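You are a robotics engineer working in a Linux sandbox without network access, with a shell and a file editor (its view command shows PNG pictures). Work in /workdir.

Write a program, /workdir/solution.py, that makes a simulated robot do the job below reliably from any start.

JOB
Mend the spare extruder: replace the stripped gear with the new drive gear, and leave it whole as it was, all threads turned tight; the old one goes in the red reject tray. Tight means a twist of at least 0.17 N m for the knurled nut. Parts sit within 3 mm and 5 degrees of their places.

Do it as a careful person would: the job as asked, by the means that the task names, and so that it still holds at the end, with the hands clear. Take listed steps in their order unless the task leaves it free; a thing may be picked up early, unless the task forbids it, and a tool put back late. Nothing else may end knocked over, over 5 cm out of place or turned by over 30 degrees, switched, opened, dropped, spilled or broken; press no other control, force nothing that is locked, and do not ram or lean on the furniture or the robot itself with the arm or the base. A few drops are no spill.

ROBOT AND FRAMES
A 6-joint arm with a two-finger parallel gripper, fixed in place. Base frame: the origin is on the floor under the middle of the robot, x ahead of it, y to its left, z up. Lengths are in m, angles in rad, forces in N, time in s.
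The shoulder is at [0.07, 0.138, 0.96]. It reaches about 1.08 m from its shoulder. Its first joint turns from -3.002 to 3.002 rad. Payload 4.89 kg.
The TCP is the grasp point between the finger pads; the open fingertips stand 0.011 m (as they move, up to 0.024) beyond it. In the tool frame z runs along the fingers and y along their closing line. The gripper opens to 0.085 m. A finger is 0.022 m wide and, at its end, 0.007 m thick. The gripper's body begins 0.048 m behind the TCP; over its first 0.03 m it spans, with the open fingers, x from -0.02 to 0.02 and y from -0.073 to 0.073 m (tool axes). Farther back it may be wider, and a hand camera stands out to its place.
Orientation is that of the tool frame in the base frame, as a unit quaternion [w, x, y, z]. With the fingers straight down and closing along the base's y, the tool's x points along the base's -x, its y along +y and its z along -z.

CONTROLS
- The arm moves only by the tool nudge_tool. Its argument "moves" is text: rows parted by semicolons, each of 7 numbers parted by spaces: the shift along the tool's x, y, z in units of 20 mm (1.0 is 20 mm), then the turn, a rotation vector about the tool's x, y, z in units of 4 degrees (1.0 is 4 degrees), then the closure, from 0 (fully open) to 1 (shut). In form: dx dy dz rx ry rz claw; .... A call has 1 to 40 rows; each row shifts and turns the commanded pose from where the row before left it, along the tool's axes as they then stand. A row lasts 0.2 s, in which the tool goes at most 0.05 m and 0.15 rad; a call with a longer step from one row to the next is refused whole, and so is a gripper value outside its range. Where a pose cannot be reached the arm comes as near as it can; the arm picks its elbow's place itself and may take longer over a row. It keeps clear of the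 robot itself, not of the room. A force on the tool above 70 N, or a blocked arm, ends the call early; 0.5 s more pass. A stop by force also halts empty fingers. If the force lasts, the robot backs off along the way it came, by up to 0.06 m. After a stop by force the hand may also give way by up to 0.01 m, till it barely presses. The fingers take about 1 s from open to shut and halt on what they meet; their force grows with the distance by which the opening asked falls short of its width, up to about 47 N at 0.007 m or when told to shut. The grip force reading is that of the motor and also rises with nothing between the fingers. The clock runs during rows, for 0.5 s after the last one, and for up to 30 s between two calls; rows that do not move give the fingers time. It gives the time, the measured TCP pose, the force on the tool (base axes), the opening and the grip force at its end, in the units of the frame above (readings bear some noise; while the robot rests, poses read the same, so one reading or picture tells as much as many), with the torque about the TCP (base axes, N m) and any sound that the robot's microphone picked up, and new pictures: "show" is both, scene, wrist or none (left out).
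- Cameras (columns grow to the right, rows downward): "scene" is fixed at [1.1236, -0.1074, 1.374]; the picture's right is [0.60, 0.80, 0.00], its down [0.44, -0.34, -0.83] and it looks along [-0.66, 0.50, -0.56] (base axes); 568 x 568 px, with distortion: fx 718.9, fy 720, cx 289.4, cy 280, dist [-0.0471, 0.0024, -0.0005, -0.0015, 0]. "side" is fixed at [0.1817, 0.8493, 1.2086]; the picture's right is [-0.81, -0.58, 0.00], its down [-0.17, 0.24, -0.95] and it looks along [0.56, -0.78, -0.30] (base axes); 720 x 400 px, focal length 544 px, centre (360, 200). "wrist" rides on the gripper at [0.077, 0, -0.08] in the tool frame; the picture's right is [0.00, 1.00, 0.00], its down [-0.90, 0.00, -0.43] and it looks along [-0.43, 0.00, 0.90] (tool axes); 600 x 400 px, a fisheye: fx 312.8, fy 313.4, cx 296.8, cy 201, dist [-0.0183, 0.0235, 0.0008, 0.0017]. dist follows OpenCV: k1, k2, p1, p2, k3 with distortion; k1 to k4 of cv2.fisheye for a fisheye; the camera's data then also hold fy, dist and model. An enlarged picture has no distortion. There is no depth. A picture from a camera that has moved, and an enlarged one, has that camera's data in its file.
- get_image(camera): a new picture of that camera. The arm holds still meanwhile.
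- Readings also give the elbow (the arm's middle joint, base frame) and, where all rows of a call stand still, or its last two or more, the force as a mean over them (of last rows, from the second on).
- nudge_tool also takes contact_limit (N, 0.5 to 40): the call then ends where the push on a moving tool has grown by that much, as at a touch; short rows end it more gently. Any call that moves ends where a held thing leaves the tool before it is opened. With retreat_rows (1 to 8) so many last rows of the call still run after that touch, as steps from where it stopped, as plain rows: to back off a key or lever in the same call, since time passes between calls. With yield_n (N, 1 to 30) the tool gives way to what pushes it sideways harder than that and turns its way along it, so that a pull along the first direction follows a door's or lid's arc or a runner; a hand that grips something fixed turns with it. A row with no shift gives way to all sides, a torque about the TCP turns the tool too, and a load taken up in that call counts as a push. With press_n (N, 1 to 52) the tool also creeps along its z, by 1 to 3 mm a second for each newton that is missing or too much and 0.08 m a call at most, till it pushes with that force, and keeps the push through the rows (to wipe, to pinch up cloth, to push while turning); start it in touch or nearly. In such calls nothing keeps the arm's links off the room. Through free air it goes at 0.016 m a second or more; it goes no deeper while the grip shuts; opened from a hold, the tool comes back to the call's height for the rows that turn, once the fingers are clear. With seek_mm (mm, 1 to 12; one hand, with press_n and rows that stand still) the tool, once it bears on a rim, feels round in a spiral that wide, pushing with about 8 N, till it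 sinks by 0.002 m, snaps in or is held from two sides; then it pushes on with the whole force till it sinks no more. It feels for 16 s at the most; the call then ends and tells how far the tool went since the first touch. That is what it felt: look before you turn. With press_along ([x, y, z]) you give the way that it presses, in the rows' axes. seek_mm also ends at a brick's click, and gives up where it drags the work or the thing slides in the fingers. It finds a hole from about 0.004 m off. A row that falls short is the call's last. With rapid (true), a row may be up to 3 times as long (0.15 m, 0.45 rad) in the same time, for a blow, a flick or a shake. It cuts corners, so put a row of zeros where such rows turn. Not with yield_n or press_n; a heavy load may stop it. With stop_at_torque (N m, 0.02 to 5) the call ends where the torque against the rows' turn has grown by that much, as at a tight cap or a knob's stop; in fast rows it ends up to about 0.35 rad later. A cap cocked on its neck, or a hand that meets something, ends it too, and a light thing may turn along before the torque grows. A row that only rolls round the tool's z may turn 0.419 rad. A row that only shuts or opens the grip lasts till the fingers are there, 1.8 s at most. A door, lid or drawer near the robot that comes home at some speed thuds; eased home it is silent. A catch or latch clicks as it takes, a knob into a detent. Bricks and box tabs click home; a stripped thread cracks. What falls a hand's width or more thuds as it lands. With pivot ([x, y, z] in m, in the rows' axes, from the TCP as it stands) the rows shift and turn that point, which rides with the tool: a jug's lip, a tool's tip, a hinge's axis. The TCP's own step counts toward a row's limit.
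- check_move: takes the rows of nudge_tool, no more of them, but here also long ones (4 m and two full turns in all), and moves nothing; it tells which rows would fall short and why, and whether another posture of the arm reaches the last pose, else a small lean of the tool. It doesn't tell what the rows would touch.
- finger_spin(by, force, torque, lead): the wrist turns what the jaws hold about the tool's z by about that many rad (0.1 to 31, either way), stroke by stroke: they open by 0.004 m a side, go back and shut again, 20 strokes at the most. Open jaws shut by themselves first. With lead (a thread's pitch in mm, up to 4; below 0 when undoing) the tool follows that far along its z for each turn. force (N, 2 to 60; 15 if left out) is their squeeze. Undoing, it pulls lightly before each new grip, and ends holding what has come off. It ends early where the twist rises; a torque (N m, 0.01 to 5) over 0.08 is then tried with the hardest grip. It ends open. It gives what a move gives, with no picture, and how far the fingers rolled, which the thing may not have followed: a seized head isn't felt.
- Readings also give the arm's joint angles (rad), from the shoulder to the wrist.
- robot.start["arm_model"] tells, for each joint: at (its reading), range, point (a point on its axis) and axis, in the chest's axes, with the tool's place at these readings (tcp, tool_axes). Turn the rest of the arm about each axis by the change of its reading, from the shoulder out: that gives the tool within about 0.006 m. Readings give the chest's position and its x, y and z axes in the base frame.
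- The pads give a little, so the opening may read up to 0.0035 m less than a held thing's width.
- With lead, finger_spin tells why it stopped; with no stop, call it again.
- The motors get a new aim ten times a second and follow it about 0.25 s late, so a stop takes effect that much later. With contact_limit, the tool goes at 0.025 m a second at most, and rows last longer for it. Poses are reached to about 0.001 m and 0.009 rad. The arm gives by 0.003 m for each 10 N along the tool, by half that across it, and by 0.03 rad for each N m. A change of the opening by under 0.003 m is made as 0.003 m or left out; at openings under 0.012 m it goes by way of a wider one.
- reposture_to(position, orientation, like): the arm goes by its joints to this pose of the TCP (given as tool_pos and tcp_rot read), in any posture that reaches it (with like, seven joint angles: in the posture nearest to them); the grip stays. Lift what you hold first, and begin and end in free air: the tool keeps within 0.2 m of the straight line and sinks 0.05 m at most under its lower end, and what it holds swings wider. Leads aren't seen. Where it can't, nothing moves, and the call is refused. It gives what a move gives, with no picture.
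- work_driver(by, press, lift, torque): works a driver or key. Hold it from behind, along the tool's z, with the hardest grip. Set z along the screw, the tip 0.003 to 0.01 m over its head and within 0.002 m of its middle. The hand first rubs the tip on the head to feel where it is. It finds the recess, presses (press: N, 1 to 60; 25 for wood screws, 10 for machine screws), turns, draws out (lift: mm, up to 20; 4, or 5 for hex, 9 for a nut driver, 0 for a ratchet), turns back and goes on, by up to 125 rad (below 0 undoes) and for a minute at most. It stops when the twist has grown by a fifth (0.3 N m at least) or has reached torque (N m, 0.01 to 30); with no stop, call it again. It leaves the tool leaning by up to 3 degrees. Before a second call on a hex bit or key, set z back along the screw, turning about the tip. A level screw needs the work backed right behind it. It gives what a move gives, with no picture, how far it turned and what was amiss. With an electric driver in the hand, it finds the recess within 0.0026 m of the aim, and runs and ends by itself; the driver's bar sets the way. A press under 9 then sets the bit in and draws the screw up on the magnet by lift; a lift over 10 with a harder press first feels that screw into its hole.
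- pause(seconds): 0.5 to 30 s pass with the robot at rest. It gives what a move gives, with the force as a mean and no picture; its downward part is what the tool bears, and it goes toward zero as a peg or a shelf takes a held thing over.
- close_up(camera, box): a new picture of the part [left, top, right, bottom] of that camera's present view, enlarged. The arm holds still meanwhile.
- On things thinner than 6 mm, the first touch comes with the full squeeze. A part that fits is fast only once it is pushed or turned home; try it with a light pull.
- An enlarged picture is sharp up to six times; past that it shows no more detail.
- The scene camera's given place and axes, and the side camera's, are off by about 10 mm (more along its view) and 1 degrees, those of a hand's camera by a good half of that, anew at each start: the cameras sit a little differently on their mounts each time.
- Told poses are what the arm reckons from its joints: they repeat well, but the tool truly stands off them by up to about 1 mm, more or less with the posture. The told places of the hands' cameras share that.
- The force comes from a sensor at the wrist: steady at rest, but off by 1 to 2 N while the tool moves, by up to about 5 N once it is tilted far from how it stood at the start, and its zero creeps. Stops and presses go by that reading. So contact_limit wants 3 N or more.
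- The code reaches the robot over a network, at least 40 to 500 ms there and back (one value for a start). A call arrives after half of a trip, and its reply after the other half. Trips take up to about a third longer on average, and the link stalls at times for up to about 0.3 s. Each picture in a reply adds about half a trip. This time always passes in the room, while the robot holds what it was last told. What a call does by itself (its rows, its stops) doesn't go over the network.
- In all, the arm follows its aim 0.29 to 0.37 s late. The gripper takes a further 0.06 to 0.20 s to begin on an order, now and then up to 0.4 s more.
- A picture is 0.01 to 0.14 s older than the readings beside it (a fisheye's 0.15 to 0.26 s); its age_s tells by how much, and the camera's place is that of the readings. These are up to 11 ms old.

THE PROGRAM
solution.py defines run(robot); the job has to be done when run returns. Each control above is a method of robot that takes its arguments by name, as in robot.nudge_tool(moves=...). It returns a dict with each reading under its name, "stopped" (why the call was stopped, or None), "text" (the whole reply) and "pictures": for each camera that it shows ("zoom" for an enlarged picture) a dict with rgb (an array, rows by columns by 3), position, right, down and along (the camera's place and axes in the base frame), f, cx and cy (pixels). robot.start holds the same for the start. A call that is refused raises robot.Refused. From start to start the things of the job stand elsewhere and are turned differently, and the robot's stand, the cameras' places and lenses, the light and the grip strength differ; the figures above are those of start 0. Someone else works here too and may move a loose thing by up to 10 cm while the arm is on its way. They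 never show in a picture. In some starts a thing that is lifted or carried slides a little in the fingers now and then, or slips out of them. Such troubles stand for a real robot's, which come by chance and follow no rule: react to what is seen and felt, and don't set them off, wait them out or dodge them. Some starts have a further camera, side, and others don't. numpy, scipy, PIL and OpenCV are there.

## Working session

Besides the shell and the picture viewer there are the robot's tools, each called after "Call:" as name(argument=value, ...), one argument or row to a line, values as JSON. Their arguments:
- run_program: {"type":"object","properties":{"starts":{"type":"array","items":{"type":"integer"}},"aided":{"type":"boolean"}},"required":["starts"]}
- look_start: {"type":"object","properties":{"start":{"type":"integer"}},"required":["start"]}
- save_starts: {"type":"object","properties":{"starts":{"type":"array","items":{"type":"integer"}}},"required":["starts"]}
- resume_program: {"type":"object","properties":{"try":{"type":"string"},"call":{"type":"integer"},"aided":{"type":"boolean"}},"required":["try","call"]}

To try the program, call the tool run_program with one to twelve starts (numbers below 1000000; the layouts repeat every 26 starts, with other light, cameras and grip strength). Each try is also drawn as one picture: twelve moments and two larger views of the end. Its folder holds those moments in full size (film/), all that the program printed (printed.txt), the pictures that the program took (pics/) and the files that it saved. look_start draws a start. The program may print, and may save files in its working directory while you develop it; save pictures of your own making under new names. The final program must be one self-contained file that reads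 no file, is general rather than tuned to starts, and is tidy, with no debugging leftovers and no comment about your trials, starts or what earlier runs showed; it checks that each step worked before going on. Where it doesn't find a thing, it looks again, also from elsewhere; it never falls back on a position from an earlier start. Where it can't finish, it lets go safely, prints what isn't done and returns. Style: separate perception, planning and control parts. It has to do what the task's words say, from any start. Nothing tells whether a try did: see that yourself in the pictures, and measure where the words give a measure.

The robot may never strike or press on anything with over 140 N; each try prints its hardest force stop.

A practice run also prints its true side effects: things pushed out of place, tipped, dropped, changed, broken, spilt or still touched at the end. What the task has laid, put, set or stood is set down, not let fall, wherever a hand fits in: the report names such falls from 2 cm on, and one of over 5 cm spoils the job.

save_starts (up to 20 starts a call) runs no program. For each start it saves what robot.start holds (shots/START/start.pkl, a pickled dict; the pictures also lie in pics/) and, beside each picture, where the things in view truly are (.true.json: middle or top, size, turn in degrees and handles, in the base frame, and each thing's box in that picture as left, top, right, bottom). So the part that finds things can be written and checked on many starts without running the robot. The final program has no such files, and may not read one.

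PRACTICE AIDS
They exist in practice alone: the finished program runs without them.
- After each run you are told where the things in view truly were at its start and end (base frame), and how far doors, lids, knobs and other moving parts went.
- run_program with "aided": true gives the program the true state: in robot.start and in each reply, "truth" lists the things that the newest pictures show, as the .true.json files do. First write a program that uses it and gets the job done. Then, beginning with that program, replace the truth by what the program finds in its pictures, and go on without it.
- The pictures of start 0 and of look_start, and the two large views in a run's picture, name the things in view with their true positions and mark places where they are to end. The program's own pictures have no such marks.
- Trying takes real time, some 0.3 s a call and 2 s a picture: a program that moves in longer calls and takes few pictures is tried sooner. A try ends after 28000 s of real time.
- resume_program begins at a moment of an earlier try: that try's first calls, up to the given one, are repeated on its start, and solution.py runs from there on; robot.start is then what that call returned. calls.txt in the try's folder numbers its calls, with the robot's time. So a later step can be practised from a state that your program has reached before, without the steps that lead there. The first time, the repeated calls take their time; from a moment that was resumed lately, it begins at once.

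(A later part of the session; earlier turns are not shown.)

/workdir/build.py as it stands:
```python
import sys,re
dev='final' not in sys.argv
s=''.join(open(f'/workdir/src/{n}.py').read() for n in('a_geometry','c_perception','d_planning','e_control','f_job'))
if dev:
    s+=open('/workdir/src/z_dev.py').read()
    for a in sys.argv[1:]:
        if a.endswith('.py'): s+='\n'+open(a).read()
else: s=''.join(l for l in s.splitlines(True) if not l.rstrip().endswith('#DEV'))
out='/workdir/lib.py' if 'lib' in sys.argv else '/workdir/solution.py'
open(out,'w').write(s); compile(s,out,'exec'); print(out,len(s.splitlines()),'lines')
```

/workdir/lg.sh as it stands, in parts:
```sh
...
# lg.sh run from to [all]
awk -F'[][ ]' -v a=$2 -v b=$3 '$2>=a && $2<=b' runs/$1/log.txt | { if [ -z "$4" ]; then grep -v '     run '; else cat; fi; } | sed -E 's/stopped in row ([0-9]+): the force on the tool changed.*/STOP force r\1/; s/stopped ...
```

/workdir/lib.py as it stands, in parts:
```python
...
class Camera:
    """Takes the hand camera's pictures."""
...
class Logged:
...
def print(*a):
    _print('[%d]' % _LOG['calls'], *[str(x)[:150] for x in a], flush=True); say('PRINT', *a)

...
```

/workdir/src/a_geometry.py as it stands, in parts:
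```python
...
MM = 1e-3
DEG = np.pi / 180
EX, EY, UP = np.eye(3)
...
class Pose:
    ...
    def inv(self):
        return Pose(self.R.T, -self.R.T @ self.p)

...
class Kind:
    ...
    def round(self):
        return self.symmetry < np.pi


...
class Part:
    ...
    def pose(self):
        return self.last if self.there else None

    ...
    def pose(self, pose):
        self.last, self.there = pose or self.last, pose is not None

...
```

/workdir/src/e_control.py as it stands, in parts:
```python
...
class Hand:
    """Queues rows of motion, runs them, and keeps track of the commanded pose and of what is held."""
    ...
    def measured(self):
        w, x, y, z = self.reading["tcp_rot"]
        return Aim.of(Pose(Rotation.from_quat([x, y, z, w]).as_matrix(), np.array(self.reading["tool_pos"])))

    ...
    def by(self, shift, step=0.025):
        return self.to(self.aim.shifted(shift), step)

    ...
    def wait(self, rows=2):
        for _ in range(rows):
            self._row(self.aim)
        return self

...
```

```bash
cd /workdir; for r in runs/032_* runs/030_*; do echo $r; grep -B2 -A4 "nut met the stud" $r/log.txt | grep -E "met the stud|stop_at_torque|contact_limit': 4" | sed -E 's/stopped in row ([0-9]+): the force on the tool changed.*/STOP force r\1/; s/  +/ /g' | cut -c1-170; done | head -150
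```

```text
runs/032_start104
[237 557.5] run 16 {'contact_limit': 4} 557.5 [0.7544, 0.1976, 0.9434] e [-0.1 -0.2 3.7] yaw 69.9 F [-0.1, -1.1, -0.8] Tz 0.01 w 0.024 41.3 STOP force r14
[237 557.5] nut met the stud at 6.2 
[238 563.6] run 26 {'stop_at_torque': 0.1} 563.6 [0.7536, 0.1959, 0.9428] e [-0.8 -0.7 0.9] yaw -110.2 F [-1.3, -2.5, 2.0] Tz 0.05 w 0.024 40.5 
[240 572.7] run 15 {'stop_at_torque': 0.08} 572.7 [0.7539, 0.1967, 0.9444] e [-0.5 -0.5 1.8] yaw -110.0 F [-0.4, -0.7, 3.5] Tz 0.05 w 0.024 40.7 
[296 731.4] run 16 {'contact_limit': 4} 731.4 [0.7948, 0.3099, 0.9438] e [0.1 0.5 3.4] yaw 70.2 F [0.2, -0.8, -1.6] Tz 0.01 w 0.024 40.7 STOP force r14
[296 731.4] nut met the stud at 5.9 
[297 738.0] run 26 {'stop_at_torque': 0.1} 738.0 [0.7947, 0.309, 0.9431] e [-1.3 -0.8 0.8] yaw -110.2 F [-5.9, -6.0, 2.1] Tz 0.04 w 0.024 40.8 
[299 748.3] run 15 {'stop_at_torque': 0.08} 748.3 [0.7947, 0.3083, 0.944] e [-0.6 -1.3 1.4] yaw -110.1 F [-8.6, -6.4, 1.1] Tz 0.02 w 0.024 41.2 
runs/032_start105
[246 519.5] run 16 {'contact_limit': 4} 519.5 [0.7386, 0.2398, 0.9432] e [-0.3 -0.3 3.5] yaw 23.5 F [0.5, -0.1, -0.1] Tz 0.03 w 0.024 47.2 STOP force r14
[246 519.5] nut met the stud at 6.0 
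[247 525.5] run 26 {'stop_at_torque': 0.1} 525.5 [0.7381, 0.2395, 0.9427] e [-0.7 0.2 1. ] yaw -156.7 F [-3.1, -0.1, 3.0] Tz 0.04 w 0.024 46.7 
[249 534.1] run 15 {'stop_at_torque': 0.08} 534.1 [0.7378, 0.2395, 0.944] e [-1. -0.2 1.5] yaw -156.1 F [-3.3, -3.3, 2.7] Tz 0.03 w 0.024 46.4 
[304 683.9] run 16 {'contact_limit': 4} 683.9 [0.8574, 0.2731, 0.9433] e [0. 0. 3.8] yaw 25.0 F [0.7, 0.8, -1.2] Tz 0.05 w 0.024 46.6 STOP force r13
[304 683.9] nut met the stud at 6.3 
[305 689.8] run 26 {'stop_at_torque': 0.1} 689.8 [0.8507, 0.2702, 0.9427] e [-0.3 1. 0.9] yaw -155.6 F [0.3, 0.4, 2.6] Tz 0.05 w 0.024 46.5 
[307 698.1] run 15 {'stop_at_torque': 0.08} 698.1 [0.8544, 0.2718, 0.9435] e [0.2 0.7 1. ] yaw -155.5 F [0.4, 0.3, 1.6] Tz 0.02 w 0.024 46.9 
runs/032_start106
[269 535.8] run 16 {'contact_limit': 4} 535.8 [0.7975, 0.2404, 0.945] e [-0.4 0.3 3.4] yaw 129.2 F [-0.1, 0.0, 0.6] Tz 0.0 w 0.0241 39.6 STOP force r15
[269 535.8] nut met the stud at 5.9 
[270 543.3] run 26 {'stop_at_torque': 0.1} 543.3 [0.797, 0.2406, 0.9442] e [ 0.4 -0.6 0.7] yaw -50.9 F [0.9, -1.8, 2.9] Tz 0.02 w 0.0241 39.9 
[272 548.9] run 15 {'stop_at_torque': 0.08} 548.9 [0.7973, 0.2407, 0.9451] e [0.1 0.1 2. ] yaw 115.3 F [0.7, -0.8, 0.5] Tz -0.05 w 0.0241 39.4 stopped in row 5: the torqu
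[344 718.1] run 16 {'contact_limit': 4} 718.1 [0.8712, 0.1461, 0.944] e [-0.3 -0.1 3.5] yaw 128.7 F [-0.1, -0.2, 0.7] Tz -0.02 w 0.0241 39.9 STOP force r14
[344 718.1] nut met the stud at 6.0 
[345 723.0] run 19 {'stop_at_torque': 0.1} 723.0 [0.8713, 0.146, 0.9436] e [ 1.7 -0.5 1.1] yaw 3.4 F [3.2, -2.1, 2.7] Tz 0.01 w 0.0241 40.5 
[347 731.0] run 15 {'stop_at_torque': 0.08} 731.0 [0.8717, 0.1456, 0.9439] e [ 1.1 -1.2 0.7] yaw -52.6 F [2.5, -3.3, 3.4] Tz -0.01 w 0.0241 39.8 
runs/032_start107
[246 507.9] run 16 {'contact_limit': 4} 507.9 [0.8478, 0.2133, 0.9435] e [-0.4 0.3 3.5] yaw 129.9 F [0.5, -0.4, -0.6] Tz 0.02 w 0.0237 40.3 STOP force r14
[246 507.9] nut met the stud at 6.0 
[247 513.8] run 26 {'stop_at_torque': 0.1} 513.8 [0.8477, 0.2129, 0.9431] e [ 0.8 -0.6 1.1] yaw -50.6 F [2.0, -2.7, 1.5] Tz 0.03 w 0.0237 40.9 
[249 522.5] run 15 {'stop_at_torque': 0.08} 522.5 [0.8479, 0.2128, 0.944] e [ 0.4 -0.4 1.3] yaw -50.4 F [-1.4, -3.7, 1.5] Tz 0.05 w 0.0237 40.8 
[304 660.4] run 16 {'contact_limit': 4} 660.4 [0.9225, 0.1192, 0.9445] e [-0.3 -0.3 3.8] yaw 129.1 F [0.3, -0.9, -0.2] Tz 0.03 w 0.0239 40.4 STOP force r13
[304 660.4] nut met the stud at 6.3 
[305 666.3] run 26 {'stop_at_torque': 0.1} 666.3 [0.9222, 0.1195, 0.944] e [ 1.1 -0.9 1. ] yaw -51.4 F [2.8, -2.7, 1.5] Tz 0.03 w 0.0239 40.8 
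[307 675.5] run 15 {'stop_at_torque': 0.08} 675.5 [0.9228, 0.1191, 0.9439] e [ 0.9 -0.9 1.2] yaw -51.1 F [3.5, -2.4, 1.8] Tz 0.04 w 0.0239 40.9 
runs/032_start108
[268 579.9] run 16 {'contact_limit': 4} 579.9 [0.7446, 0.3374, 0.9432] e [-0.5 0.1 3.6] yaw 146.1 F [0.3, 0.2, 0.5] Tz 0.01 w 0.0239 39.0 STOP force r14
[268 579.9] nut met the stud at 6.1 
[269 586.0] run 26 {'stop_at_torque': 0.1} 586.0 [0.7453, 0.3367, 0.9427] e [ 0.8 -0.5 1. ] yaw -34.1 F [3.7, -0.2, 2.8] Tz 0.02 w 0.0239 38.7 
[271 596.6] run 15 {'stop_at_torque': 0.08} 596.6 [0.745, 0.3369, 0.9435] e [ 0.2 -0.3 1.2] yaw -34.1 F [0.3, 0.3, 2.8] Tz 0.02 w 0.0239 38.6 
[327 745.2] run 16 {'contact_limit': 4} 745.2 [0.8435, 0.2694, 0.9436] e [-0.1 -0.1 3.8] yaw 145.6 F [0.3, 0.7, 0.8] Tz -0.04 w 0.0239 39.1 STOP force r14
[327 745.2] nut met the stud at 6.3 
[328 751.6] run 26 {'stop_at_torque': 0.1} 751.6 [0.8443, 0.269, 0.9428] e [ 0.9 -1.1 0.7] yaw -34.6 F [3.0, 0.1, 2.5] Tz -0.01 w 0.0239 39.1 
[330 760.7] run 15 {'stop_at_torque': 0.08} 760.7 [0.8438, 0.2692, 0.9435] e [ 0.3 -0.6 1.2] yaw -34.6 F [1.9, 3.1, 3.3] Tz 0.0 w 0.0239 39.2 
runs/032_start109
[263 614.1] run 16 {'contact_limit': 4} 614.1 [0.7097, 0.2181, 0.9457] e [ 0.6 -0.2 4.2] yaw 160.7 F [0.3, 0.1, -1.0] Tz -0.01 w 0.0238 46.5 STOP force r13
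[263 614.1] nut met the stud at 6.7 
[264 622.2] run 26 {'stop_at_torque': 0.1} 622.2 [0.7053, 0.2195, 0.9434] e [ 0.8 0.7 -0.8] yaw -19.5 F [0.9, 4.3, -3.1] Tz 0.01 w 0.0238 47.1 
[266 631.3] run 15 {'stop_at_torque': 0.08} 631.3 [0.7072, 0.2188, 0.9432] e [0.4 0.3 0.2] yaw -19.5 F [1.8, 4.6, 2.4] Tz 0.02 w 0.0238 46.9 
[321 786.4] run 16 {'contact_limit': 4} 786.4 [0.8191, 0.1769, 0.9444] e [ 0. -0.9 3.4] yaw -154.9 F [1.7, -0.9, 0.2] Tz 0.01 w 0.0242 47.6 STOP force r14
[321 786.4] nut met the stud at 5.9 
[322 788.2] run 4 {'stop_at_torque': 0.1} 788.2 [0.819, 0.1769, 0.9444] e [-0.1 -0.9 1.5] yaw -159.8 F [1.0, 0.6, 2.3] Tz 0.03 w 0.0242 46.9 
[324 798.0] run 15 {'stop_at_torque': 0.08} 798.0 [0.8209, 0.1768, 0.9447] e [ 1.9 -0.9 1.8] yaw -19.7 F [6.3, -0.8, 0.8] Tz 0.0 w 0.0242 46.4 
runs/032_start110
[238 596.0] run 16 {'contact_limit': 4} 596.0 [0.693, 0.4415, 0.9437] e [-0.7 -0.3 3.4] yaw 142.7 F [1.0, -0.7, 1.8] Tz -0.01 w 0.024 34.3 STOP force r14
[238 596.0] nut met the stud at 5.9 
[239 602.3] run 26 {'stop_at_torque': 0.1} 602.3 [0.6924, 0.4417, 0.943] e [ 0.8 -0.3 0.8] yaw -37.2 F [2.9, 2.2, 2.4] Tz 0.01 w 0.024 33.8 
[241 611.9] run 15 {'stop_at_torque': 0.08} 611.9 [0.6922, 0.4419, 0.9449] e [-0.4 0. 2. ] yaw -37.2 F [1.0, 2.7, 4.9] Tz -0.01 w 0.024 33.9 
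[294 776.3] run 16 {'contact_limit': 4} 776.3 [0.7877, 0.3697, 0.9441] e [ 0.1 -0.1 3.4] yaw 143.6 F [0.8, -0.9, 2.0] Tz 0.01 w 0.0237 33.5 STOP force r14
[294 776.3] nut met the stud at 5.9 
[295 784.2] run 26 {'stop_at_torque': 0.1} 784.2 [0.7874, 0.3693, 0.9436] e [ 1. -0.5 1. ] yaw -36.8 F [3.7, -1.8, 4.0] Tz 0.03 w 0.0237 33.5 
[297 794.4] run 15 {'stop_at_torque': 0.08} 794.4 [0.7883, 0.3689, 0.9441] e [ 1.3 -0.9 1.2] yaw -36.4 F [4.4, -4.6, 3.2] Tz 0.04 w 0.0237 33.8 
runs/032_start111
[267 591.6] run 16 {'contact_limit': 4} 591.6 [0.8118, 0.1121, 0.9435] e [-0.2 -0.3 3.7] yaw 163.7 F [-0.3, -0.3, 0.6] Tz 0.01 w 0.0239 39.7 STOP force r13
[267 591.6] nut met the stud at 6.2 
[268 598.8] run 26 {'stop_at_torque': 0.1} 598.8 [0.8115, 0.1119, 0.943] e [-0.4 -0.3 1. ] yaw -16.4 F [0.0, -0.7, 3.0] Tz 0.04 w 0.0239 40.1 
[270 607.7] run 15 {'stop_at_torque': 0.08} 607.7 [0.8114, 0.112, 0.9449] e [-0.6 -0.3 1.4] yaw -16.4 F [-3.7, -1.2, 2.5] Tz 0.01 w 0.0239 39.5 
[325 753.5] run 16 {'contact_limit': 4} 753.5 [0.9279, 0.0818, 0.9441] e [ 0.8 -0.5 3.5] yaw 161.7 F [0.1, -0.3, 0.5] Tz 0.04 w 0.0239 39.6 STOP force r13
[325 753.5] nut met the stud at 6.0 
[326 759.5] run 26 {'stop_at_torque': 0.1} 759.5 [0.9276, 0.0818, 0.9436] e [0.6 0.2 1. ] yaw -18.5 F [0.3, -0.2, 0.6] Tz 0.0 w 0.0239 40.0 
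[328 768.3] run 15 {'stop_at_torque': 0.08} 768.3 [0.9281, 0.0818, 0.9448] e [ 1. -0.2 1.3] yaw -18.5 F [4.7, -2.0, 3.4] Tz 0.0 w 0.0239 39.9 
runs/032_start112
[236 509.2] run 16 {'contact_limit': 4} 509.2 [0.819, 0.3184, 0.9428] e [-0.1 0.3 3.2] yaw 118.7 F [0.9, -0.3, 1.3] Tz 0.03 w 0.0242 43.8 STOP force r16
[236 509.2] nut met the stud at 5.7 
[237 515.2] run 26 {'stop_at_torque': 0.1} 515.2 [0.8175, 0.3205, 0.9427] e [-0.3 -0.5 1.4] yaw -61.6 F [0.1, -0.9, 3.5] Tz 0.01 w 0.0242 43.5 
runs/032_start113
[242 576.1] run 16 {'contact_limit': 4} 576.1 [0.7028, 0.2565, 0.9423] e [-0.4 0.5 3.4] yaw 133.3 F [0.0, -0.1, 0.8] Tz 0.01 w 0.0239 34.8 STOP force r14
[242 576.1] nut met the stud at 5.9 
[243 579.1] run 10 {'stop_at_torque': 0.1} 579.1 [0.703, 0.2566, 0.9421] e [-0.2 1.2 1.3] yaw 83.5 F [-3.3, 2.7, 2.9] Tz 0.03 w 0.0239 34.7 
[245 587.5] run 15 {'stop_at_torque': 0.08} 587.5 [0.7028, 0.2566, 0.9436] e [0.3 0.9 1.5] yaw -46.5 F [-1.5, 3.0, 2.5] Tz 0.05 w 0.0239 34.3 
[302 754.6] run 16 {'contact_limit': 4} 754.6 [0.7838, 0.1679, 0.9429] e [ 0.3 -0.5 3.5] yaw 133.6 F [-0.3, 0.0, 0.3] Tz 0.04 w 0.0239 35.1 STOP force r15
[302 754.6] nut met the stud at 6.0 
[303 760.8] run 26 {'stop_at_torque': 0.1} 760.8 [0.7845, 0.1671, 0.9421] e [ 0.9 -0.9 0.7] yaw -46.9 F [2.4, -2.2, 2.9] Tz 0.05 w 0.0239 34.5 
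[305 769.8] run 15 {'stop_at_torque': 0.08} 769.8 [0.7846, 0.1673, 0.9428] e [ 1.1 -0.9 0.7] yaw -47.8 F [3.0, -2.4, 2.6] Tz 0.04 w 0.0239 35.0 
runs/032_start114
[256 548.9] run 16 {'contact_limit': 4} 548.9 [0.8121, 0.347, 0.9435] e [-0.1 0.3 3.6] yaw 135.5 F [-0.4, -0.2, -2.7] Tz -0.03 w 0.0239 39.6 STOP force r13
[256 548.9] nut met the stud at 6.1 
[257 551.7] run 10 {'stop_at_torque': 0.1} 551.7 [0.8118, 0.3467, 0.9436] e [0.1 0.6 1.6] yaw 85.8 F [0.5, -0.4, 0.4] Tz -0.02 w 0.0239 39.7 
[259 561.8] run 15 {'stop_at_torque': 0.08} 561.8 [0.8124, 0.3469, 0.9456] e [ 1. -0.1 2.9] yaw -44.5 F [4.3, -1.2, 2.4] Tz 0.01 w 0.0239 39.8 
[330 736.2] run 16 {'contact_limit': 4} 736.2 [0.897, 0.2607, 0.9435] e [ 0.2 -0.1 3.2] yaw 135.7 F [1.2, 0.3, -0.4] Tz -0.03 w 0.0239 39.2 STOP force r14
[330 736.2] nut met the stud at 5.7 
[331 740.4] run 17 {'stop_at_torque': 0.1} 740.4 [0.8954, 0.2606, 0.9431] e [ 1.7 -0.2 1.1] yaw 30.6 F [7.8, -0.2, 2.9] Tz -0.02 w 0.0239 39.1 
[333 749.1] run 15 {'stop_at_torque': 0.08} 749.1 [0.8968, 0.2593, 0.9431] e [ 1.5 -2.6 0.4] yaw -44.4 F [6.9, -4.7, -0.1] Tz -0.03 w 0.0239 39.6 
runs/032_start115
[239 498.0] run 16 {'contact_limit': 4} 498.0 [0.8038, 0.2076, 0.9456] e [-0.3 0.2 2.4] yaw 140.5 F [-0.6, 0.5, 0.2] Tz -0.02 w 0.0237 36.7 STOP force r16
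[239 498.0] nut met the stud at 4.9 
[240 504.3] run 26 {'stop_at_torque': 0.1} 504.3 [0.8022, 0.2086, 0.9449] e [ 0.5 -0.2 0.8] yaw -39.5 F [4.1, -1.7, 2.8] Tz 0.01 w 0.0237 36.3 
[242 512.7] run 15 {'stop_at_torque': 0.08} 512.7 [0.8033, 0.2078, 0.944] e [ 0.4 -0.3 1.3] yaw -40.2 F [3.4, -1.2, 2.0] Tz 0.01 w 0.0237 36.5 
[299 660.8] run 16 {'contact_limit': 4} 660.8 [0.894, 0.1314, 0.9432] e [ 0.1 -0.1 3.3] yaw 139.7 F [0.0, -0.1, 0.8] Tz 0.02 w 0.0237 37.1 STOP force r14
[299 660.8] nut met the stud at 5.8 
[300 666.7] run 26 {'stop_at_torque': 0.1} 666.7 [0.8948, 0.1301, 0.9427] e [0.6 0.2 1. ] yaw -40.7 F [2.4, 3.0, 2.2] Tz -0.01 w 0.0237 36.6 
[302 675.1] run 15 {'stop_at_torque': 0.08} 675.1 [0.8946, 0.1308, 0.9446] e [0.6 0.1 1.9] yaw -40.2 F [4.3, 1.4, 1.0] Tz 0.01 w 0.0237 36.1 
runs/030_start102
[248 531.0] run 16 {'contact_limit': 4} 531.0 [0.8013, 0.193, 0.9439] e [ 0.5 -0.1 3.4] yaw 170.0 F [-1.4, -0.7, 1.0] Tz 0.01 w 0.0236 35.9 STOP force r15
[248 531.0] nut met the stud at 5.9 
[249 536.9] run 26 {'stop_at_torque': 0.1} 536.9 [0.8, 0.193, 0.9433] e [-0.8 0.2 0.9] yaw -10.4 F [-2.6, -1.7, 3.5] Tz 0.01 w 0.0236 35.4 
[251 546.9] run 15 {'stop_at_torque': 0.08} 546.9 [0.7995, 0.1933, 0.9437] e [-1.3 0.3 1.3] yaw -10.3 F [-7.3, -0.3, 3.5] Tz 0.01 w 0.0236 36.6 
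[308 690.3] run 16 {'contact_limit': 4} 690.3 [0.9186, 0.172, 0.9428] e [ 0.5 -0.1 3.6] yaw 167.5 F [-0.6, -1.3, 0.9] Tz 0.0 w 0.0236 36.0 STOP force r14
[308 690.3] nut met the stud at 6.1 
[309 693.0] run 10 {'stop_at_torque': 0.1} 693.0 [0.9187, 0.1722, 0.9426] e [ 0.7 -0.2 1.3] yaw 112.4 F [1.1, 0.0, 3.1] Tz 0.02 w 0.0236 35.3 
[311 700.4] run 15 {'stop_at_torque': 0.08} 700.4 [0.9194, 0.1719, 0.944] e [ 1.1 -0.5 1.7] yaw -12.5 F [2.7, 0.6, 1.5] Tz 0.02 w 0.024 35.6 
runs/030_start103
runs/030_start80
[236 491.9] run 16 {'contact_limit': 4} 491.9 [0.7977, 0.2407, 0.9432] e [0.1 0.7 3.3] yaw 129.2 F [-0.4, 0.6, 0.8] Tz 0.05 w 0.024 39.7 STOP force r15
[236 491.9] nut met the stud at 5.8 
[237 497.8] run 26 {'stop_at_torque': 0.1} 497.8 [0.7979, 0.2405, 0.9427] e [-0.7 0.8 1. ] yaw -51.0 F [-3.3, 3.1, 3.4] Tz 0.02 w 0.024 40.1 
[239 506.2] run 15 {'stop_at_torque': 0.08} 506.2 [0.7967, 0.2416, 0.9445] e [-1.4 1.7 1.7] yaw -51.7 F [-6.1, 5.1, 4.7] Tz 0.04 w 0.024 39.4 
[319 680.7] run 16 {'contact_limit': 4} 680.7 [0.8714, 0.1461, 0.944] e [-0.3 0.5 3.6] yaw 128.9 F [-0.5, 0.9, 0.9] Tz 0.0 w 0.024 40.1 STOP force r14
[319 680.7] nut met the stud at 6.1 
[320 686.6] run 26 {'stop_at_torque': 0.1} 686.6 [0.8714, 0.1459, 0.9435] e [ 0.8 -0.9 1. ] yaw -51.2 F [3.3, -2.2, 3.4] Tz 0.03 w 0.024 39.8 
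[322 697.1] run 15 {'stop_at_torque': 0.08} 697.1 [0.8715, 0.1458, 0.9437] e [ 0.3 -0.4 0.9] yaw -52.3 F [0.1, 0.6, 3.2] Tz 0.03 w 0.024 40.5 
runs/030_start81
runs/030_start83
[245 551.7] run 16 {'contact_limit': 4} 551.7 [0.7075, 0.2192, 0.9434] e [-0.3 0.3 3.4] yaw 160.5 F [0.4, -0.6, 1.8] Tz 0.0 w 0.0241 34.6 STOP force r16
[245 551.7] nut met the stud at 5.9 
[246 561.1] run 26 {'stop_at_torque': 0.1} 561.1 [0.7071, 0.2191, 0.9429] e [0. 0.6 1. ] yaw -19.6 F [-1.1, -0.7, 3.0] Tz 0.04 w 0.0241 34.8 
[248 570.6] run 15 {'stop_at_torque': 0.08} 570.6 [0.7064, 0.2192, 0.9431] e [-1. 0.5 0.6] yaw -19.5 F [-2.3, -1.0, 3.8] Tz 0.01 w 0.0241 34.9 
[303 723.4] run 16 {'contact_limit': 4} 723.4 [0.8188, 0.1748, 0.9432] e [ 0.3 -0.1 3.7] yaw 70.4 F [1.6, 0.2, 0.5] Tz 0.0 w 0.0241 34.0 STOP force r13
[303 723.4] nut met the stud at 6.2 
[304 729.5] run 26 {'stop_at_torque': 0.1} 729.5 [0.8205, 0.1801, 0.9427] e [ 0.3 -0.7 1. ] yaw -109.8 F [4.1, -0.3, 2.6] Tz 0.03 w 0.0241 34.8 
[306 739.2] run 15 {'stop_at_torque': 0.08} 739.2 [0.82, 0.1774, 0.944] e [ 0.6 -0.4 1.5] yaw -19.5 F [3.5, 0.6, 2.1] Tz 0.02 w 0.0241 34.4 
runs/030_start85
[259 557.5] run 16 {'contact_limit': 4} 557.5 [0.8149, 0.1024, 0.9437] e [-0.3 -0.3 3.5] yaw 162.8 F [0.5, 0.1, 0.8] Tz 0.02 w 0.0239 36.3 STOP force r14
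[259 557.5] nut met the stud at 6.0 
[260 563.9] run 26 {'stop_at_torque': 0.1} 563.9 [0.8159, 0.102, 0.943] e [-0. -0.1 0.8] yaw -17.7 F [-0.6, 2.1, 3.3] Tz 0.01 w 0.0239 36.8 
[262 574.1] run 15 {'stop_at_torque': 0.08} 574.1 [0.8148, 0.1024, 0.9432] e [-0.8 0. 1.3] yaw -17.5 F [-3.6, 1.2, 2.9] Tz 0.02 w 0.0239 37.2 
[318 723.2] run 16 {'contact_limit': 4} 723.2 [0.9314, 0.0721, 0.9436] e [ 0.5 -0.6 3.7] yaw 160.8 F [1.6, -0.9, 0.5] Tz 0.02 w 0.0239 36.9 STOP force r13
[318 723.2] nut met the stud at 6.2 
[319 729.2] run 26 {'stop_at_torque': 0.1} 729.2 [0.9318, 0.0719, 0.9431] e [0.3 0.1 1. ] yaw -19.3 F [-2.7, -2.3, 1.9] Tz 0.03 w 0.0239 36.3 
[321 739.1] run 15 {'stop_at_torque': 0.08} 739.1 [0.9318, 0.0719, 0.9436] e [ 0.6 -0.3 1.7] yaw -19.7 F [-0.2, -3.3, 2.7] Tz 0.02 w 0.0239 37.0 
runs/030_start88
[250 527.9] run 16 {'contact_limit': 4} 527.9 [0.8116, 0.3421, 0.9434] e [-0.2 -0.1 3.4] yaw 136.3 F [0.4, -0.5, 0.0] Tz 0.01 w 0.024 42.7 STOP force r14
[250 527.9] nut met the stud at 5.9 
[251 530.5] run 9 {'stop_at_torque': 0.1} 530.5 [0.8116, 0.3422, 0.9432] e [-0.5 0.6 1.3] yaw 91.3 F [-2.5, 1.3, 3.0] Tz 0.01 w 0.024 42.8 
[253 537.6] run 15 {'stop_at_torque': 0.08} 537.6 [0.8115, 0.3418, 0.9443] e [0.3 0.2 1.2] yaw -43.9 F [4.0, 2.6, 1.0] Tz 0.0 w 0.024 42.5 
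[309 684.1] run 16 {'contact_limit': 4} 684.1 [0.8956, 0.2579, 0.9441] e [ 0.1 -0.4 3.6] yaw 136.2 F [-0.2, -0.9, -0.3] Tz 0.01 w 0.0237 43.3 STOP force r14
[309 684.1] nut met the stud at 6.1 
[310 690.0] run 26 {'stop_at_torque': 0.1} 690.0 [0.897, 0.2565, 0.9434] e [1.4 0.1 0.8] yaw -44.2 F [6.3, 1.6, 2.8] Tz 0.02 w 0.0237 43.1 
[312 698.4] run 15 {'stop_at_torque': 0.08} 698.4 [0.8968, 0.257, 0.9446] e [ 1.3 -0.3 1.5] yaw -43.9 F [5.3, 0.0, 1.5] Tz 0.01 w 0.0237 42.7 
```

```bash
cd /workdir; cat off.py | head -60; python3 -c "
import cv2,numpy as np
ims=[cv2.imread('runs/032_start112/fit%d.jpg'%k) for k in (225,229,233,234)]
ims=[cv2.resize(i,(500,500)) for i in ims]
cv2.imwrite('v/m.png',np.vstack([np.hstack(ims[:2]),np.hstack(ims[2:])]))"
```

```text
"""offline helpers"""
import pickle, glob, sys, time, os
import lib
from lib import *
lib.say = lambda *a, **k: None
import builtins; print = builtins.print
def toolpose(t):
    w,x,y,z=t['tcp_rot']; return Pose(Rotation.from_quat([x,y,z,w]).as_matrix(), np.array(t['tool_pos']))
def load(run, mount=None):
    """call number -> View"""
    V=pickle.load(open(f'{run}/views.pkl','rb')); files=sorted(f for f in glob.glob(f'{run}/pics/*.png') if not os.path.basename(f).startswith('000'))
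    assert len(files)==len(V),(len(files),len(V))
    class D(dict):
        def __missing__(s,k):
            i=[v['call'] for v in V].index(k); v=V[i]
            pic=dict(v['pic'],rgb=np.ascontiguousarray(cv2.imread(files[i])[...,::-1]))
            s[k]=View(pic,mount or level(),toolpose(v['tool']),v['tool']['gripper_width']); s[k].truth=v['truth']; return s[k]
    d=D(); d.calls=[v['call'] for v in V]; d.cams=[v['cam'] for v in V]; return d
def state(run):
    st=pickle.load(open(f'{run}/state.pkl','rb')); b=Bench.__new__(Bench); b.__dict__=st['bench']
    return Pose(*st['mount']), {k:Pose(*v) for k,v in st['poses'].items()}, b
def overlay(view,shape,pose,others=(),text=''):
    im=np.ascontiguousarray(view.rgb).copy(); X,Tn=view.visible(shape,pose,others)
    if len(X)>3:
        N,res,w=view.edges_near(X,Tn,0.8*MM)
        for u,rr,gg in zip(view.project(X),res,w): cv2.circle(im,tuple(int(k) for k in np.round(u*16)),20,(0,255,0) if abs(rr)<0.3*MM and gg>0.4 else (255,0,255),-1,cv2.LINE_AA,4)
    cv2.putText(im,text,(5,22),0,0.7,(0,0,255),2); return im
def sheet(ims,cols,h,out='v/m.png'):
    ims=[cv2.resize(i,(int(i.shape[1]*h/i.shape[0]),h),interpolation=cv2.INTER_AREA) for i in ims]; w=max(i.shape[1] for i in ims)
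    rows=(len(ims)+cols-1)//cols; S=np.zeros((rows*h,cols*w,3),np.uint8)
    for k,i in enumerate(ims): S[k//cols*h:k//cols*h+h,k%cols*w:k%cols*w+i.shape[1]]=i
    cv2.imwrite(out,S[...,::-1])
def truth(view,name):
    return [t for t in view.truth if t['name']==name]
```

View /workdir/v/m.png

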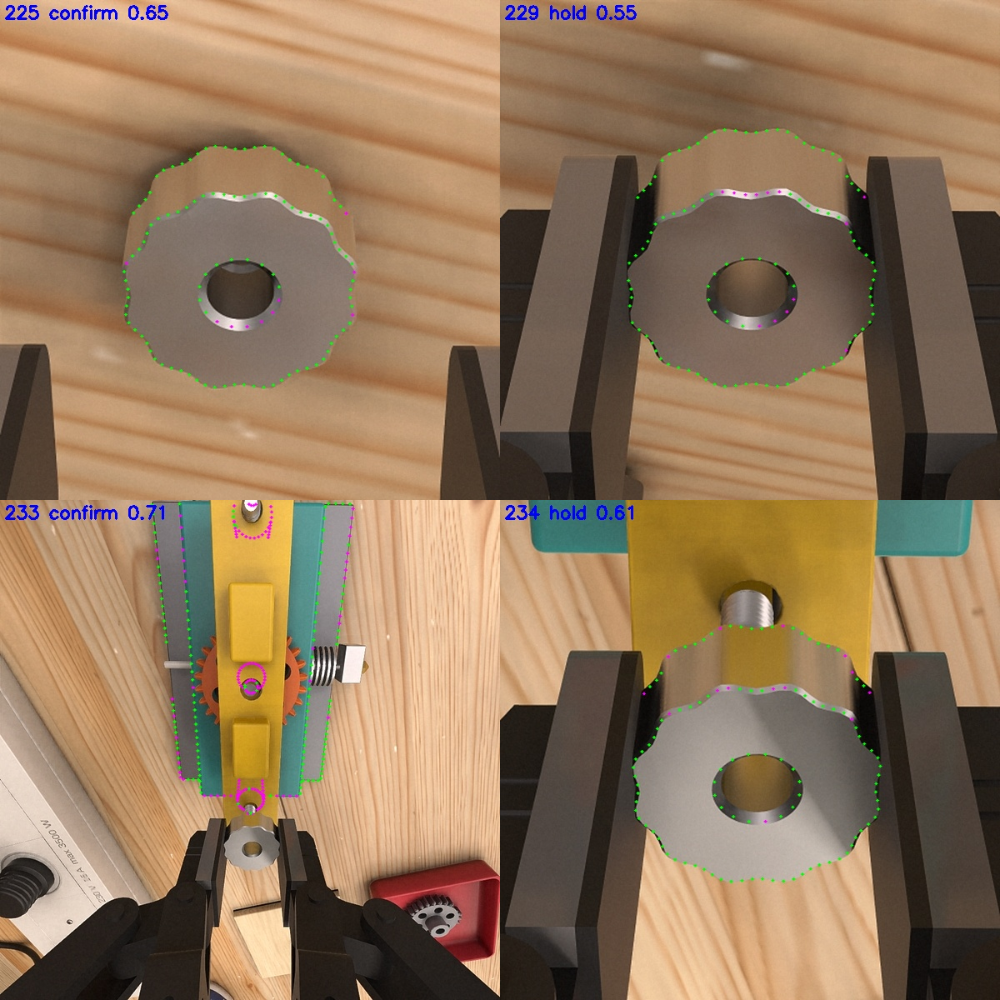

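```bash
cd /workdir; sed -n '/^238 /,/^240 /p' runs/032_start112/calls.txt | cut -c1-1200; ls runs/032_start112; ls runs/032_start112/film
```

```text
238 520.4 s nudge_tool
239 522.9 s nudge_tool
240 525.1 s nudge_tool
calls.txt
film
film.png
fit047.jpg
fit052.jpg
fit057.jpg
fit087.jpg
fit092.jpg
fit096.jpg
fit127.jpg
fit132.jpg
fit137.jpg
fit141.jpg
fit145.jpg
fit150.jpg
fit155.jpg
fit159.jpg
fit163.jpg
fit164.jpg
fit169.jpg
fit174.jpg
fit178.jpg
fit182.jpg
fit183.jpg
fit194.jpg
fit195.jpg
fit199.jpg
fit203.jpg
fit206.jpg
fit207.jpg
fit219.jpg
fit220.jpg
fit225.jpg
fit229.jpg
fit233.jpg
fit234.jpg
fit247.jpg
fit252.jpg
fit267.jpg
fit274.jpg
fit280.jpg
fit285.jpg
fit292.jpg
fit297.jpg
fit303.jpg
fit330.jpg
fit335.jpg
fit341.jpg
fit349.jpg
fit355.jpg
fit371.jpg
fit379.jpg
fit386.jpg
fit392.jpg
fit399.jpg
fit405.jpg
fit410.jpg
fit439.jpg
fit443.jpg
fit448.jpg
fit458.jpg
fit465.jpg
fit479.jpg
fit486.jpg
fit491.jpg
fit497.jpg
fit503.jpg
fit508.jpg
fit512.jpg
fit541.jpg
fit546.jpg
fit552.jpg
fit556.jpg
fit564.jpg
fit579.jpg
fit585.jpg
fit591.jpg
fit598.jpg
fit604.jpg
fit609.jpg
fit614.jpg
fit643.jpg
fit648.jpg
fit654.jpg
fit662.jpg
fit669.jpg
fit675.jpg
fit682.jpg
fit689.jpg
fit696.jpg
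log.txt
pics
printed.txt
solution.py
state.pkl
views.pkl
00_0s.png
01_38s.png
02_90s.png
03_133s.png
04_216s.png
05_307s.png
06_474s.png
07_651s.png
08_807s.png
09_943s.png
10_1163s.png
11_1339s.png
```

```bash
cd /workdir; cat > x_pull.py <<'E'
def run(robot):
    robot = Logged(robot); hand = Hand(robot); hand.claw = 1.0
    cam = Camera.__new__(Camera)
    def show(t): print(t, np.round(hand.measured.p / MM, 1), 'yaw %.0f' % (hand.measured.yaw / DEG), hand.reading['ft_force'], hand.reading['torque'], hand.opening)
    show('start')
    robot.close_up(camera='wrist', box=[230, 170, 370, 310]); 
    z0 = hand.measured.p[2]
    hand.by(UP * 2.5 * MM).wait(3).run(); show('pull')
    robot.close_up(camera='wrist', box=[230, 170, 370, 310])
    hand.by(UP * 1.5 * MM).wait(3).run(); show('pull')
    hand.by(-UP * 5.5 * MM).wait(3).run(); show('down')
E
python3 build.py x_pull.py
```

```text
/workdir/solution.py 2183 lines
```

Call:
resume_program(
  try="032_start112",
  call=237,
  aided=true,
)

```text
start 112: the program ran to its end; ended at 520 s after 5 calls; force stops 0; side effects: ex nut0 is still touched; picture: runs/033_start112/film.png
truly, at the start (base frame, m): spare extruder middle [0.844, 0.267, 0.868], turned -62.0 degrees; motor pinion middle [0.83, 0.3, 0.889], turned -44.0 degrees; new drive gear middle [0.665, 0.345, 0.83], turned -131.0 degrees; gear cover middle [0.847, 0.268, 0.91], turned -62.0 degrees; knurled nut middle [0.818, 0.321, 0.916], turned -62.0 degrees; knurled nut middle [0.876, 0.216, 0.916], turned -62.0 degrees; stripped gear middle [0.847, 0.268, 0.89], turned -62.0 degrees; red reject tray top [0.569, 0.393, 0.824], turned -45.0 degrees
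truly, at the end (base frame, m): spare extruder middle [0.843, 0.266, 0.868], turned -62.0 degrees; motor pinion middle [0.83, 0.299, 0.889], turned -44.0 degrees; new drive gear middle [0.846, 0.268, 0.89], turned -131.0 degrees; gear cover middle [0.847, 0.267, 0.91], turned -62.0 degrees; knurled nut middle [0.815, 0.324, 0.924], turned 179.0 degrees; knurled nut middle [0.887, 0.117, 0.827], turned -57.0 degrees; stripped gear middle [0.569, 0.393, 0.834], turned -61.0 degrees; red reject tray top [0.569, 0.393, 0.824], turned -45.0 degrees; printer plug middle [0.932, 0.494, 0.867], turned -45.0 degrees; lamp plug middle [1.013, 0.413, 0.867], turned -45.0 degrees; parts board middle [0.668, 0.492, 0.829], turned -45.0 degrees; dryer plug middle [0.85, 0.575, 0.867], turned -45.0 degrees; red reject tray middle [0.569, 0.393, 0.832], turned -45.0 degrees; lamp head middle [1.098, 0.166, 0.977], turned to -0.0 degrees (shut 0.0, open 60.0); masking tape middle [1.167, 0.531, 1.112], turned -45.0 degrees; lamp neck middle [1.187, 0.085, 0.986], turned to -0.1 degrees (shut 0.0, open 50.0)
truly, parts that move: lamp head turns from 0 (shut) to 60 (open) degrees: -0 at the start, -0 to -0 on the way, -0 at the end; lamp neck turns from 0 (shut) to 50 (open) degrees: -0.1 at the start, -0.1 to -0.1 on the way, -0.1 at the end
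[0] start [817.3 320.4 942.7] yaw -62 [0.1, -0.9, 3.5] [0.01, 0.13, 0.01] 0.0242
[2] pull [816.9 321.3 943.8] yaw -62 [0.7, -0.5, -0.1] [0.08, 0.12, 0.01] 0.0242
[4] pull [816.7 321.1 944.6] yaw -62 [0.6, -0.3, -0.2] [0.07, 0.1, 0.01] 0.0242
[5] down [816.7 321.1 942.6] yaw -62 [-0.3, -0.5, 6.2] [0.05, 0.12, 0.01] 0.0242
```

```bash
cd /workdir; ls runs/033_start112/pics; python3 -c "
import cv2,numpy as np,glob
f=sorted(glob.glob('runs/033_start112/pics/*zoom*.png'))
ims=[cv2.resize(cv2.imread(k),(600,600)) for k in f]
cv2.imwrite('v/m.png',np.hstack(ims))"; cat runs/033_start112/log.txt | cut -c1-250
```

```text
282_zoom.json
282_zoom.png
284_zoom.json
284_zoom.png
[0 515.2] PRINT start [817.3 320.4 942.7] yaw -62 [0.1, -0.9, 3.5] [0.01, 0.13, 0.01] 0.0242 
[2 517.0]     run 4  517.0 [0.8169, 0.3213, 0.9438] e [-0.4  0.9 -1.4] yaw -61.6 F [0.7, -0.5, -0.1] Tz 0.01 w 0.0242 43.7  
[2 517.0] PRINT pull [816.9 321.3 943.8] yaw -62 [0.7, -0.5, -0.1] [0.08, 0.12, 0.01] 0.0242 
[4 518.7]     run 4  518.7 [0.8167, 0.3211, 0.9446] e [-0.6  0.7 -2.1] yaw -61.6 F [0.6, -0.3, -0.2] Tz 0.01 w 0.0242 43.6  
[4 518.7] PRINT pull [816.7 321.1 944.6] yaw -62 [0.6, -0.3, -0.2] [0.07, 0.1, 0.01] 0.0242 
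[5 520.2]     run 4  520.2 [0.8167, 0.3211, 0.9426] e [-0.6  0.7  1.4] yaw -61.6 F [-0.3, -0.5, 6.2] Tz 0.01 w 0.0242 43.6  
[5 520.2] PRINT down [816.7 321.1 942.6] yaw -62 [-0.3, -0.5, 6.2] [0.05, 0.12, 0.01] 0.0242 
```

View /workdir/v/m.png

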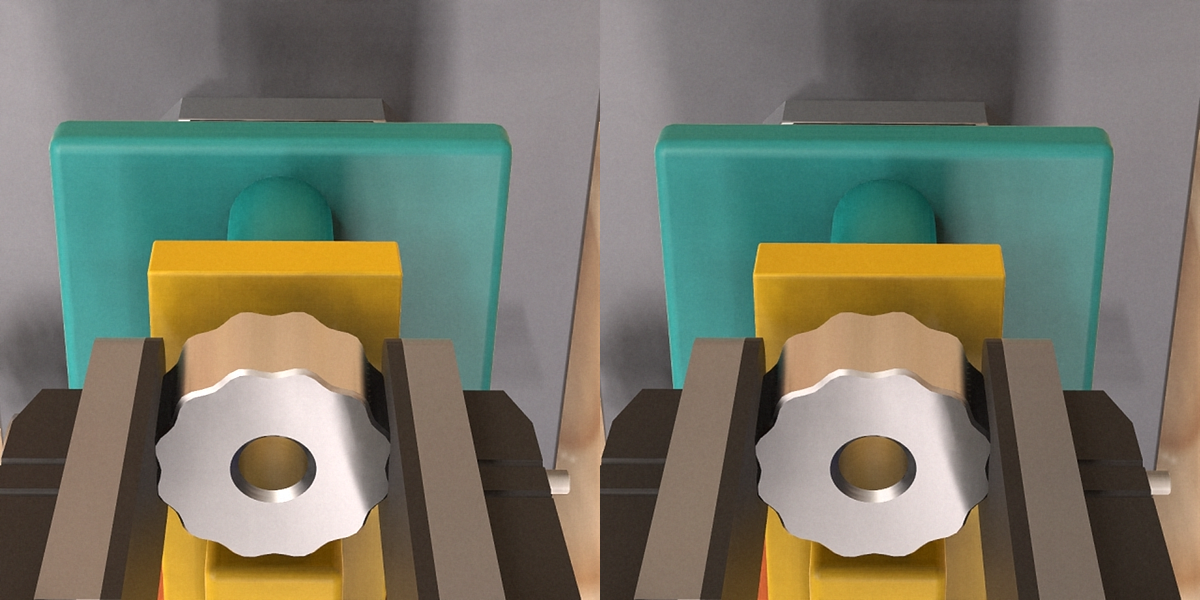

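```bash
cd /workdir; cat > x_pull.py <<'E'
def run(robot):
    robot = Logged(robot); hand = Hand(robot); hand.claw = 1.0
    r = robot.close_up(camera='wrist', box=[230, 170, 370, 310])
    for t in r['truth']:
        if 'nut' in t['name']: print(t, ); print(np.round(hand.measured.pose.inv(np.array(t['centre'])) / MM, 1))
E
python3 build.py x_pull.py
```

```text
/workdir/solution.py 2177 lines
```

Call:
resume_program(
  try="032_start112",
  call=235,
  aided=true,
)

```text
start 112: the program ran to its end; ended at 505 s after 1 calls; force stops 0; side effects: ex nut0 is still touched; picture: runs/034_start112/film.png
truly, at the start (base frame, m): spare extruder middle [0.844, 0.267, 0.868], turned -62.0 degrees; motor pinion middle [0.83, 0.3, 0.889], turned -44.0 degrees; new drive gear middle [0.665, 0.345, 0.83], turned -131.0 degrees; gear cover middle [0.847, 0.268, 0.91], turned -62.0 degrees; knurled nut middle [0.818, 0.321, 0.916], turned -62.0 degrees; knurled nut middle [0.876, 0.216, 0.916], turned -62.0 degrees; stripped gear middle [0.847, 0.268, 0.89], turned -62.0 degrees; red reject tray top [0.569, 0.393, 0.824], turned -45.0 degrees
truly, at the end (base frame, m): spare extruder middle [0.843, 0.266, 0.868], turned -62.0 degrees; motor pinion middle [0.83, 0.299, 0.889], turned -44.0 degrees; new drive gear middle [0.846, 0.268, 0.89], turned -131.0 degrees; gear cover middle [0.847, 0.267, 0.91], turned -62.0 degrees; knurled nut middle [0.82, 0.318, 0.937], turned -1.0 degrees; knurled nut middle [0.887, 0.117, 0.827], turned -57.0 degrees; stripped gear middle [0.569, 0.393, 0.834], turned -61.0 degrees; red reject tray top [0.569, 0.393, 0.824], turned -45.0 degrees; printer plug middle [0.932, 0.494, 0.867], turned -45.0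 degrees; lamp plug middle [1.013, 0.413, 0.867], turned -45.0 degrees; parts board middle [0.668, 0.492, 0.829], turned -45.0 degrees; red reject tray middle [0.569, 0.393, 0.832], turned -45.0 degrees; lamp head middle [1.098, 0.166, 0.977], turned to -0.0 degrees (shut 0.0, open 60.0); alcohol spray bottle middle [0.693, 0.651, 0.932], turned -31.0 degrees; masking tape middle [1.167, 0.531, 1.112], turned -45.0 degrees; lamp neck middle [1.187, 0.085, 0.986], turned to -0.1 degrees (shut 0.0, open 50.0)
truly, parts that move: lamp head turns from 0 (shut) to 60 (open) degrees: -0 at the start, -0 to -0 on the way, -0 at the end; lamp neck turns from 0 (shut) to 50 (open) degrees: -0.1 at the start, -0.1 to -0.1 on the way, -0.1 at the end
[1] {'name': 'knurled nut', 'centre': [0.82, 0.318, 0.937], 'size': [0.024, 0.024, 0.014], 'yaw': -1.0, 'tilt': 0, 'foot_top_z': [0.93, 0.944]}
[1] [ 1.2 -0.9 18.7]
[1] {'name': 'knurled nut', 'centre': [0.887, 0.117, 0.827], 'size': [0.024, 0.024, 0.014], 'yaw': -57.0, 'tilt': 0, 'foot_top_z': [0.82, 0.834]}
[1] [210.7  36.4 126.8]
```

Call:
resume_program(
  try="032_start112",
  call=236,
  aided=true,
)

```text
start 112: the program ran to its end; ended at 509 s after 1 calls; force stops 0; side effects: ex nut0 is still touched; picture: runs/035_start112/film.png
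truly, at the start (base frame, m): spare extruder middle [0.844, 0.267, 0.868], turned -62.0 degrees; motor pinion middle [0.83, 0.3, 0.889], turned -44.0 degrees; new drive gear middle [0.665, 0.345, 0.83], turned -131.0 degrees; gear cover middle [0.847, 0.268, 0.91], turned -62.0 degrees; knurled nut middle [0.818, 0.321, 0.916], turned -62.0 degrees; knurled nut middle [0.876, 0.216, 0.916], turned -62.0 degrees; stripped gear middle [0.847, 0.268, 0.89], turned -62.0 degrees; red reject tray top [0.569, 0.393, 0.824], turned -45.0 degrees
truly, at the end (base frame, m): spare extruder middle [0.843, 0.266, 0.868], turned -62.0 degrees; motor pinion middle [0.83, 0.299, 0.889], turned -44.0 degrees; new drive gear middle [0.846, 0.268, 0.89], turned -131.0 degrees; gear cover middle [0.847, 0.267, 0.91], turned -62.0 degrees; knurled nut middle [0.819, 0.317, 0.924], turned -1.0 degrees; knurled nut middle [0.887, 0.117, 0.827], turned -57.0 degrees; stripped gear middle [0.569, 0.393, 0.834], turned -61.0 degrees; red reject tray top [0.569, 0.393, 0.824], turned -45.0 degrees; printer plug middle [0.932, 0.494, 0.867], turned -45.0 degrees; lamp plug middle [1.013, 0.413, 0.867], turned -45.0 degrees; parts board middle [0.668, 0.492, 0.829], turned -45.0 degrees; red reject tray middle [0.569, 0.393, 0.832], turned -45.0 degrees; lamp head middle [1.098, 0.166, 0.977], turned to -0.0 degrees (shut 0.0, open 60.0); alcohol spray bottle middle [0.693, 0.651, 0.932], turned -31.0 degrees; lamp neck middle [1.187, 0.085, 0.986], turned to -0.1 degrees (shut 0.0, open 50.0); masking tape middle [1.167, 0.531, 1.112], turned -45.0 degrees
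truly, parts that move: lamp head turns from 0 (shut) to 60 (open) degrees: -0 at the start, -0 to -0 on the way, -0 at the end; lamp neck turns from 0 (shut) to 50 (open) degrees: -0.1 at the start, -0.1 to -0.1 on the way, -0.1 at the end
[1] {'name': 'knurled nut', 'centre': [0.819, 0.317, 0.924], 'size': [0.024, 0.024, 0.014], 'yaw': -1.0, 'tilt': 0, 'foot_top_z': [0.917, 0.931]}
[1] [ 1.3  0.1 18.7]
[1] {'name': 'knurled nut', 'centre': [0.887, 0.117, 0.827], 'size': [0.024, 0.024, 0.014], 'yaw': -57.0, 'tilt': 0, 'foot_top_z': [0.82, 0.834]}
[1] [210.4  36.  113.8]
```

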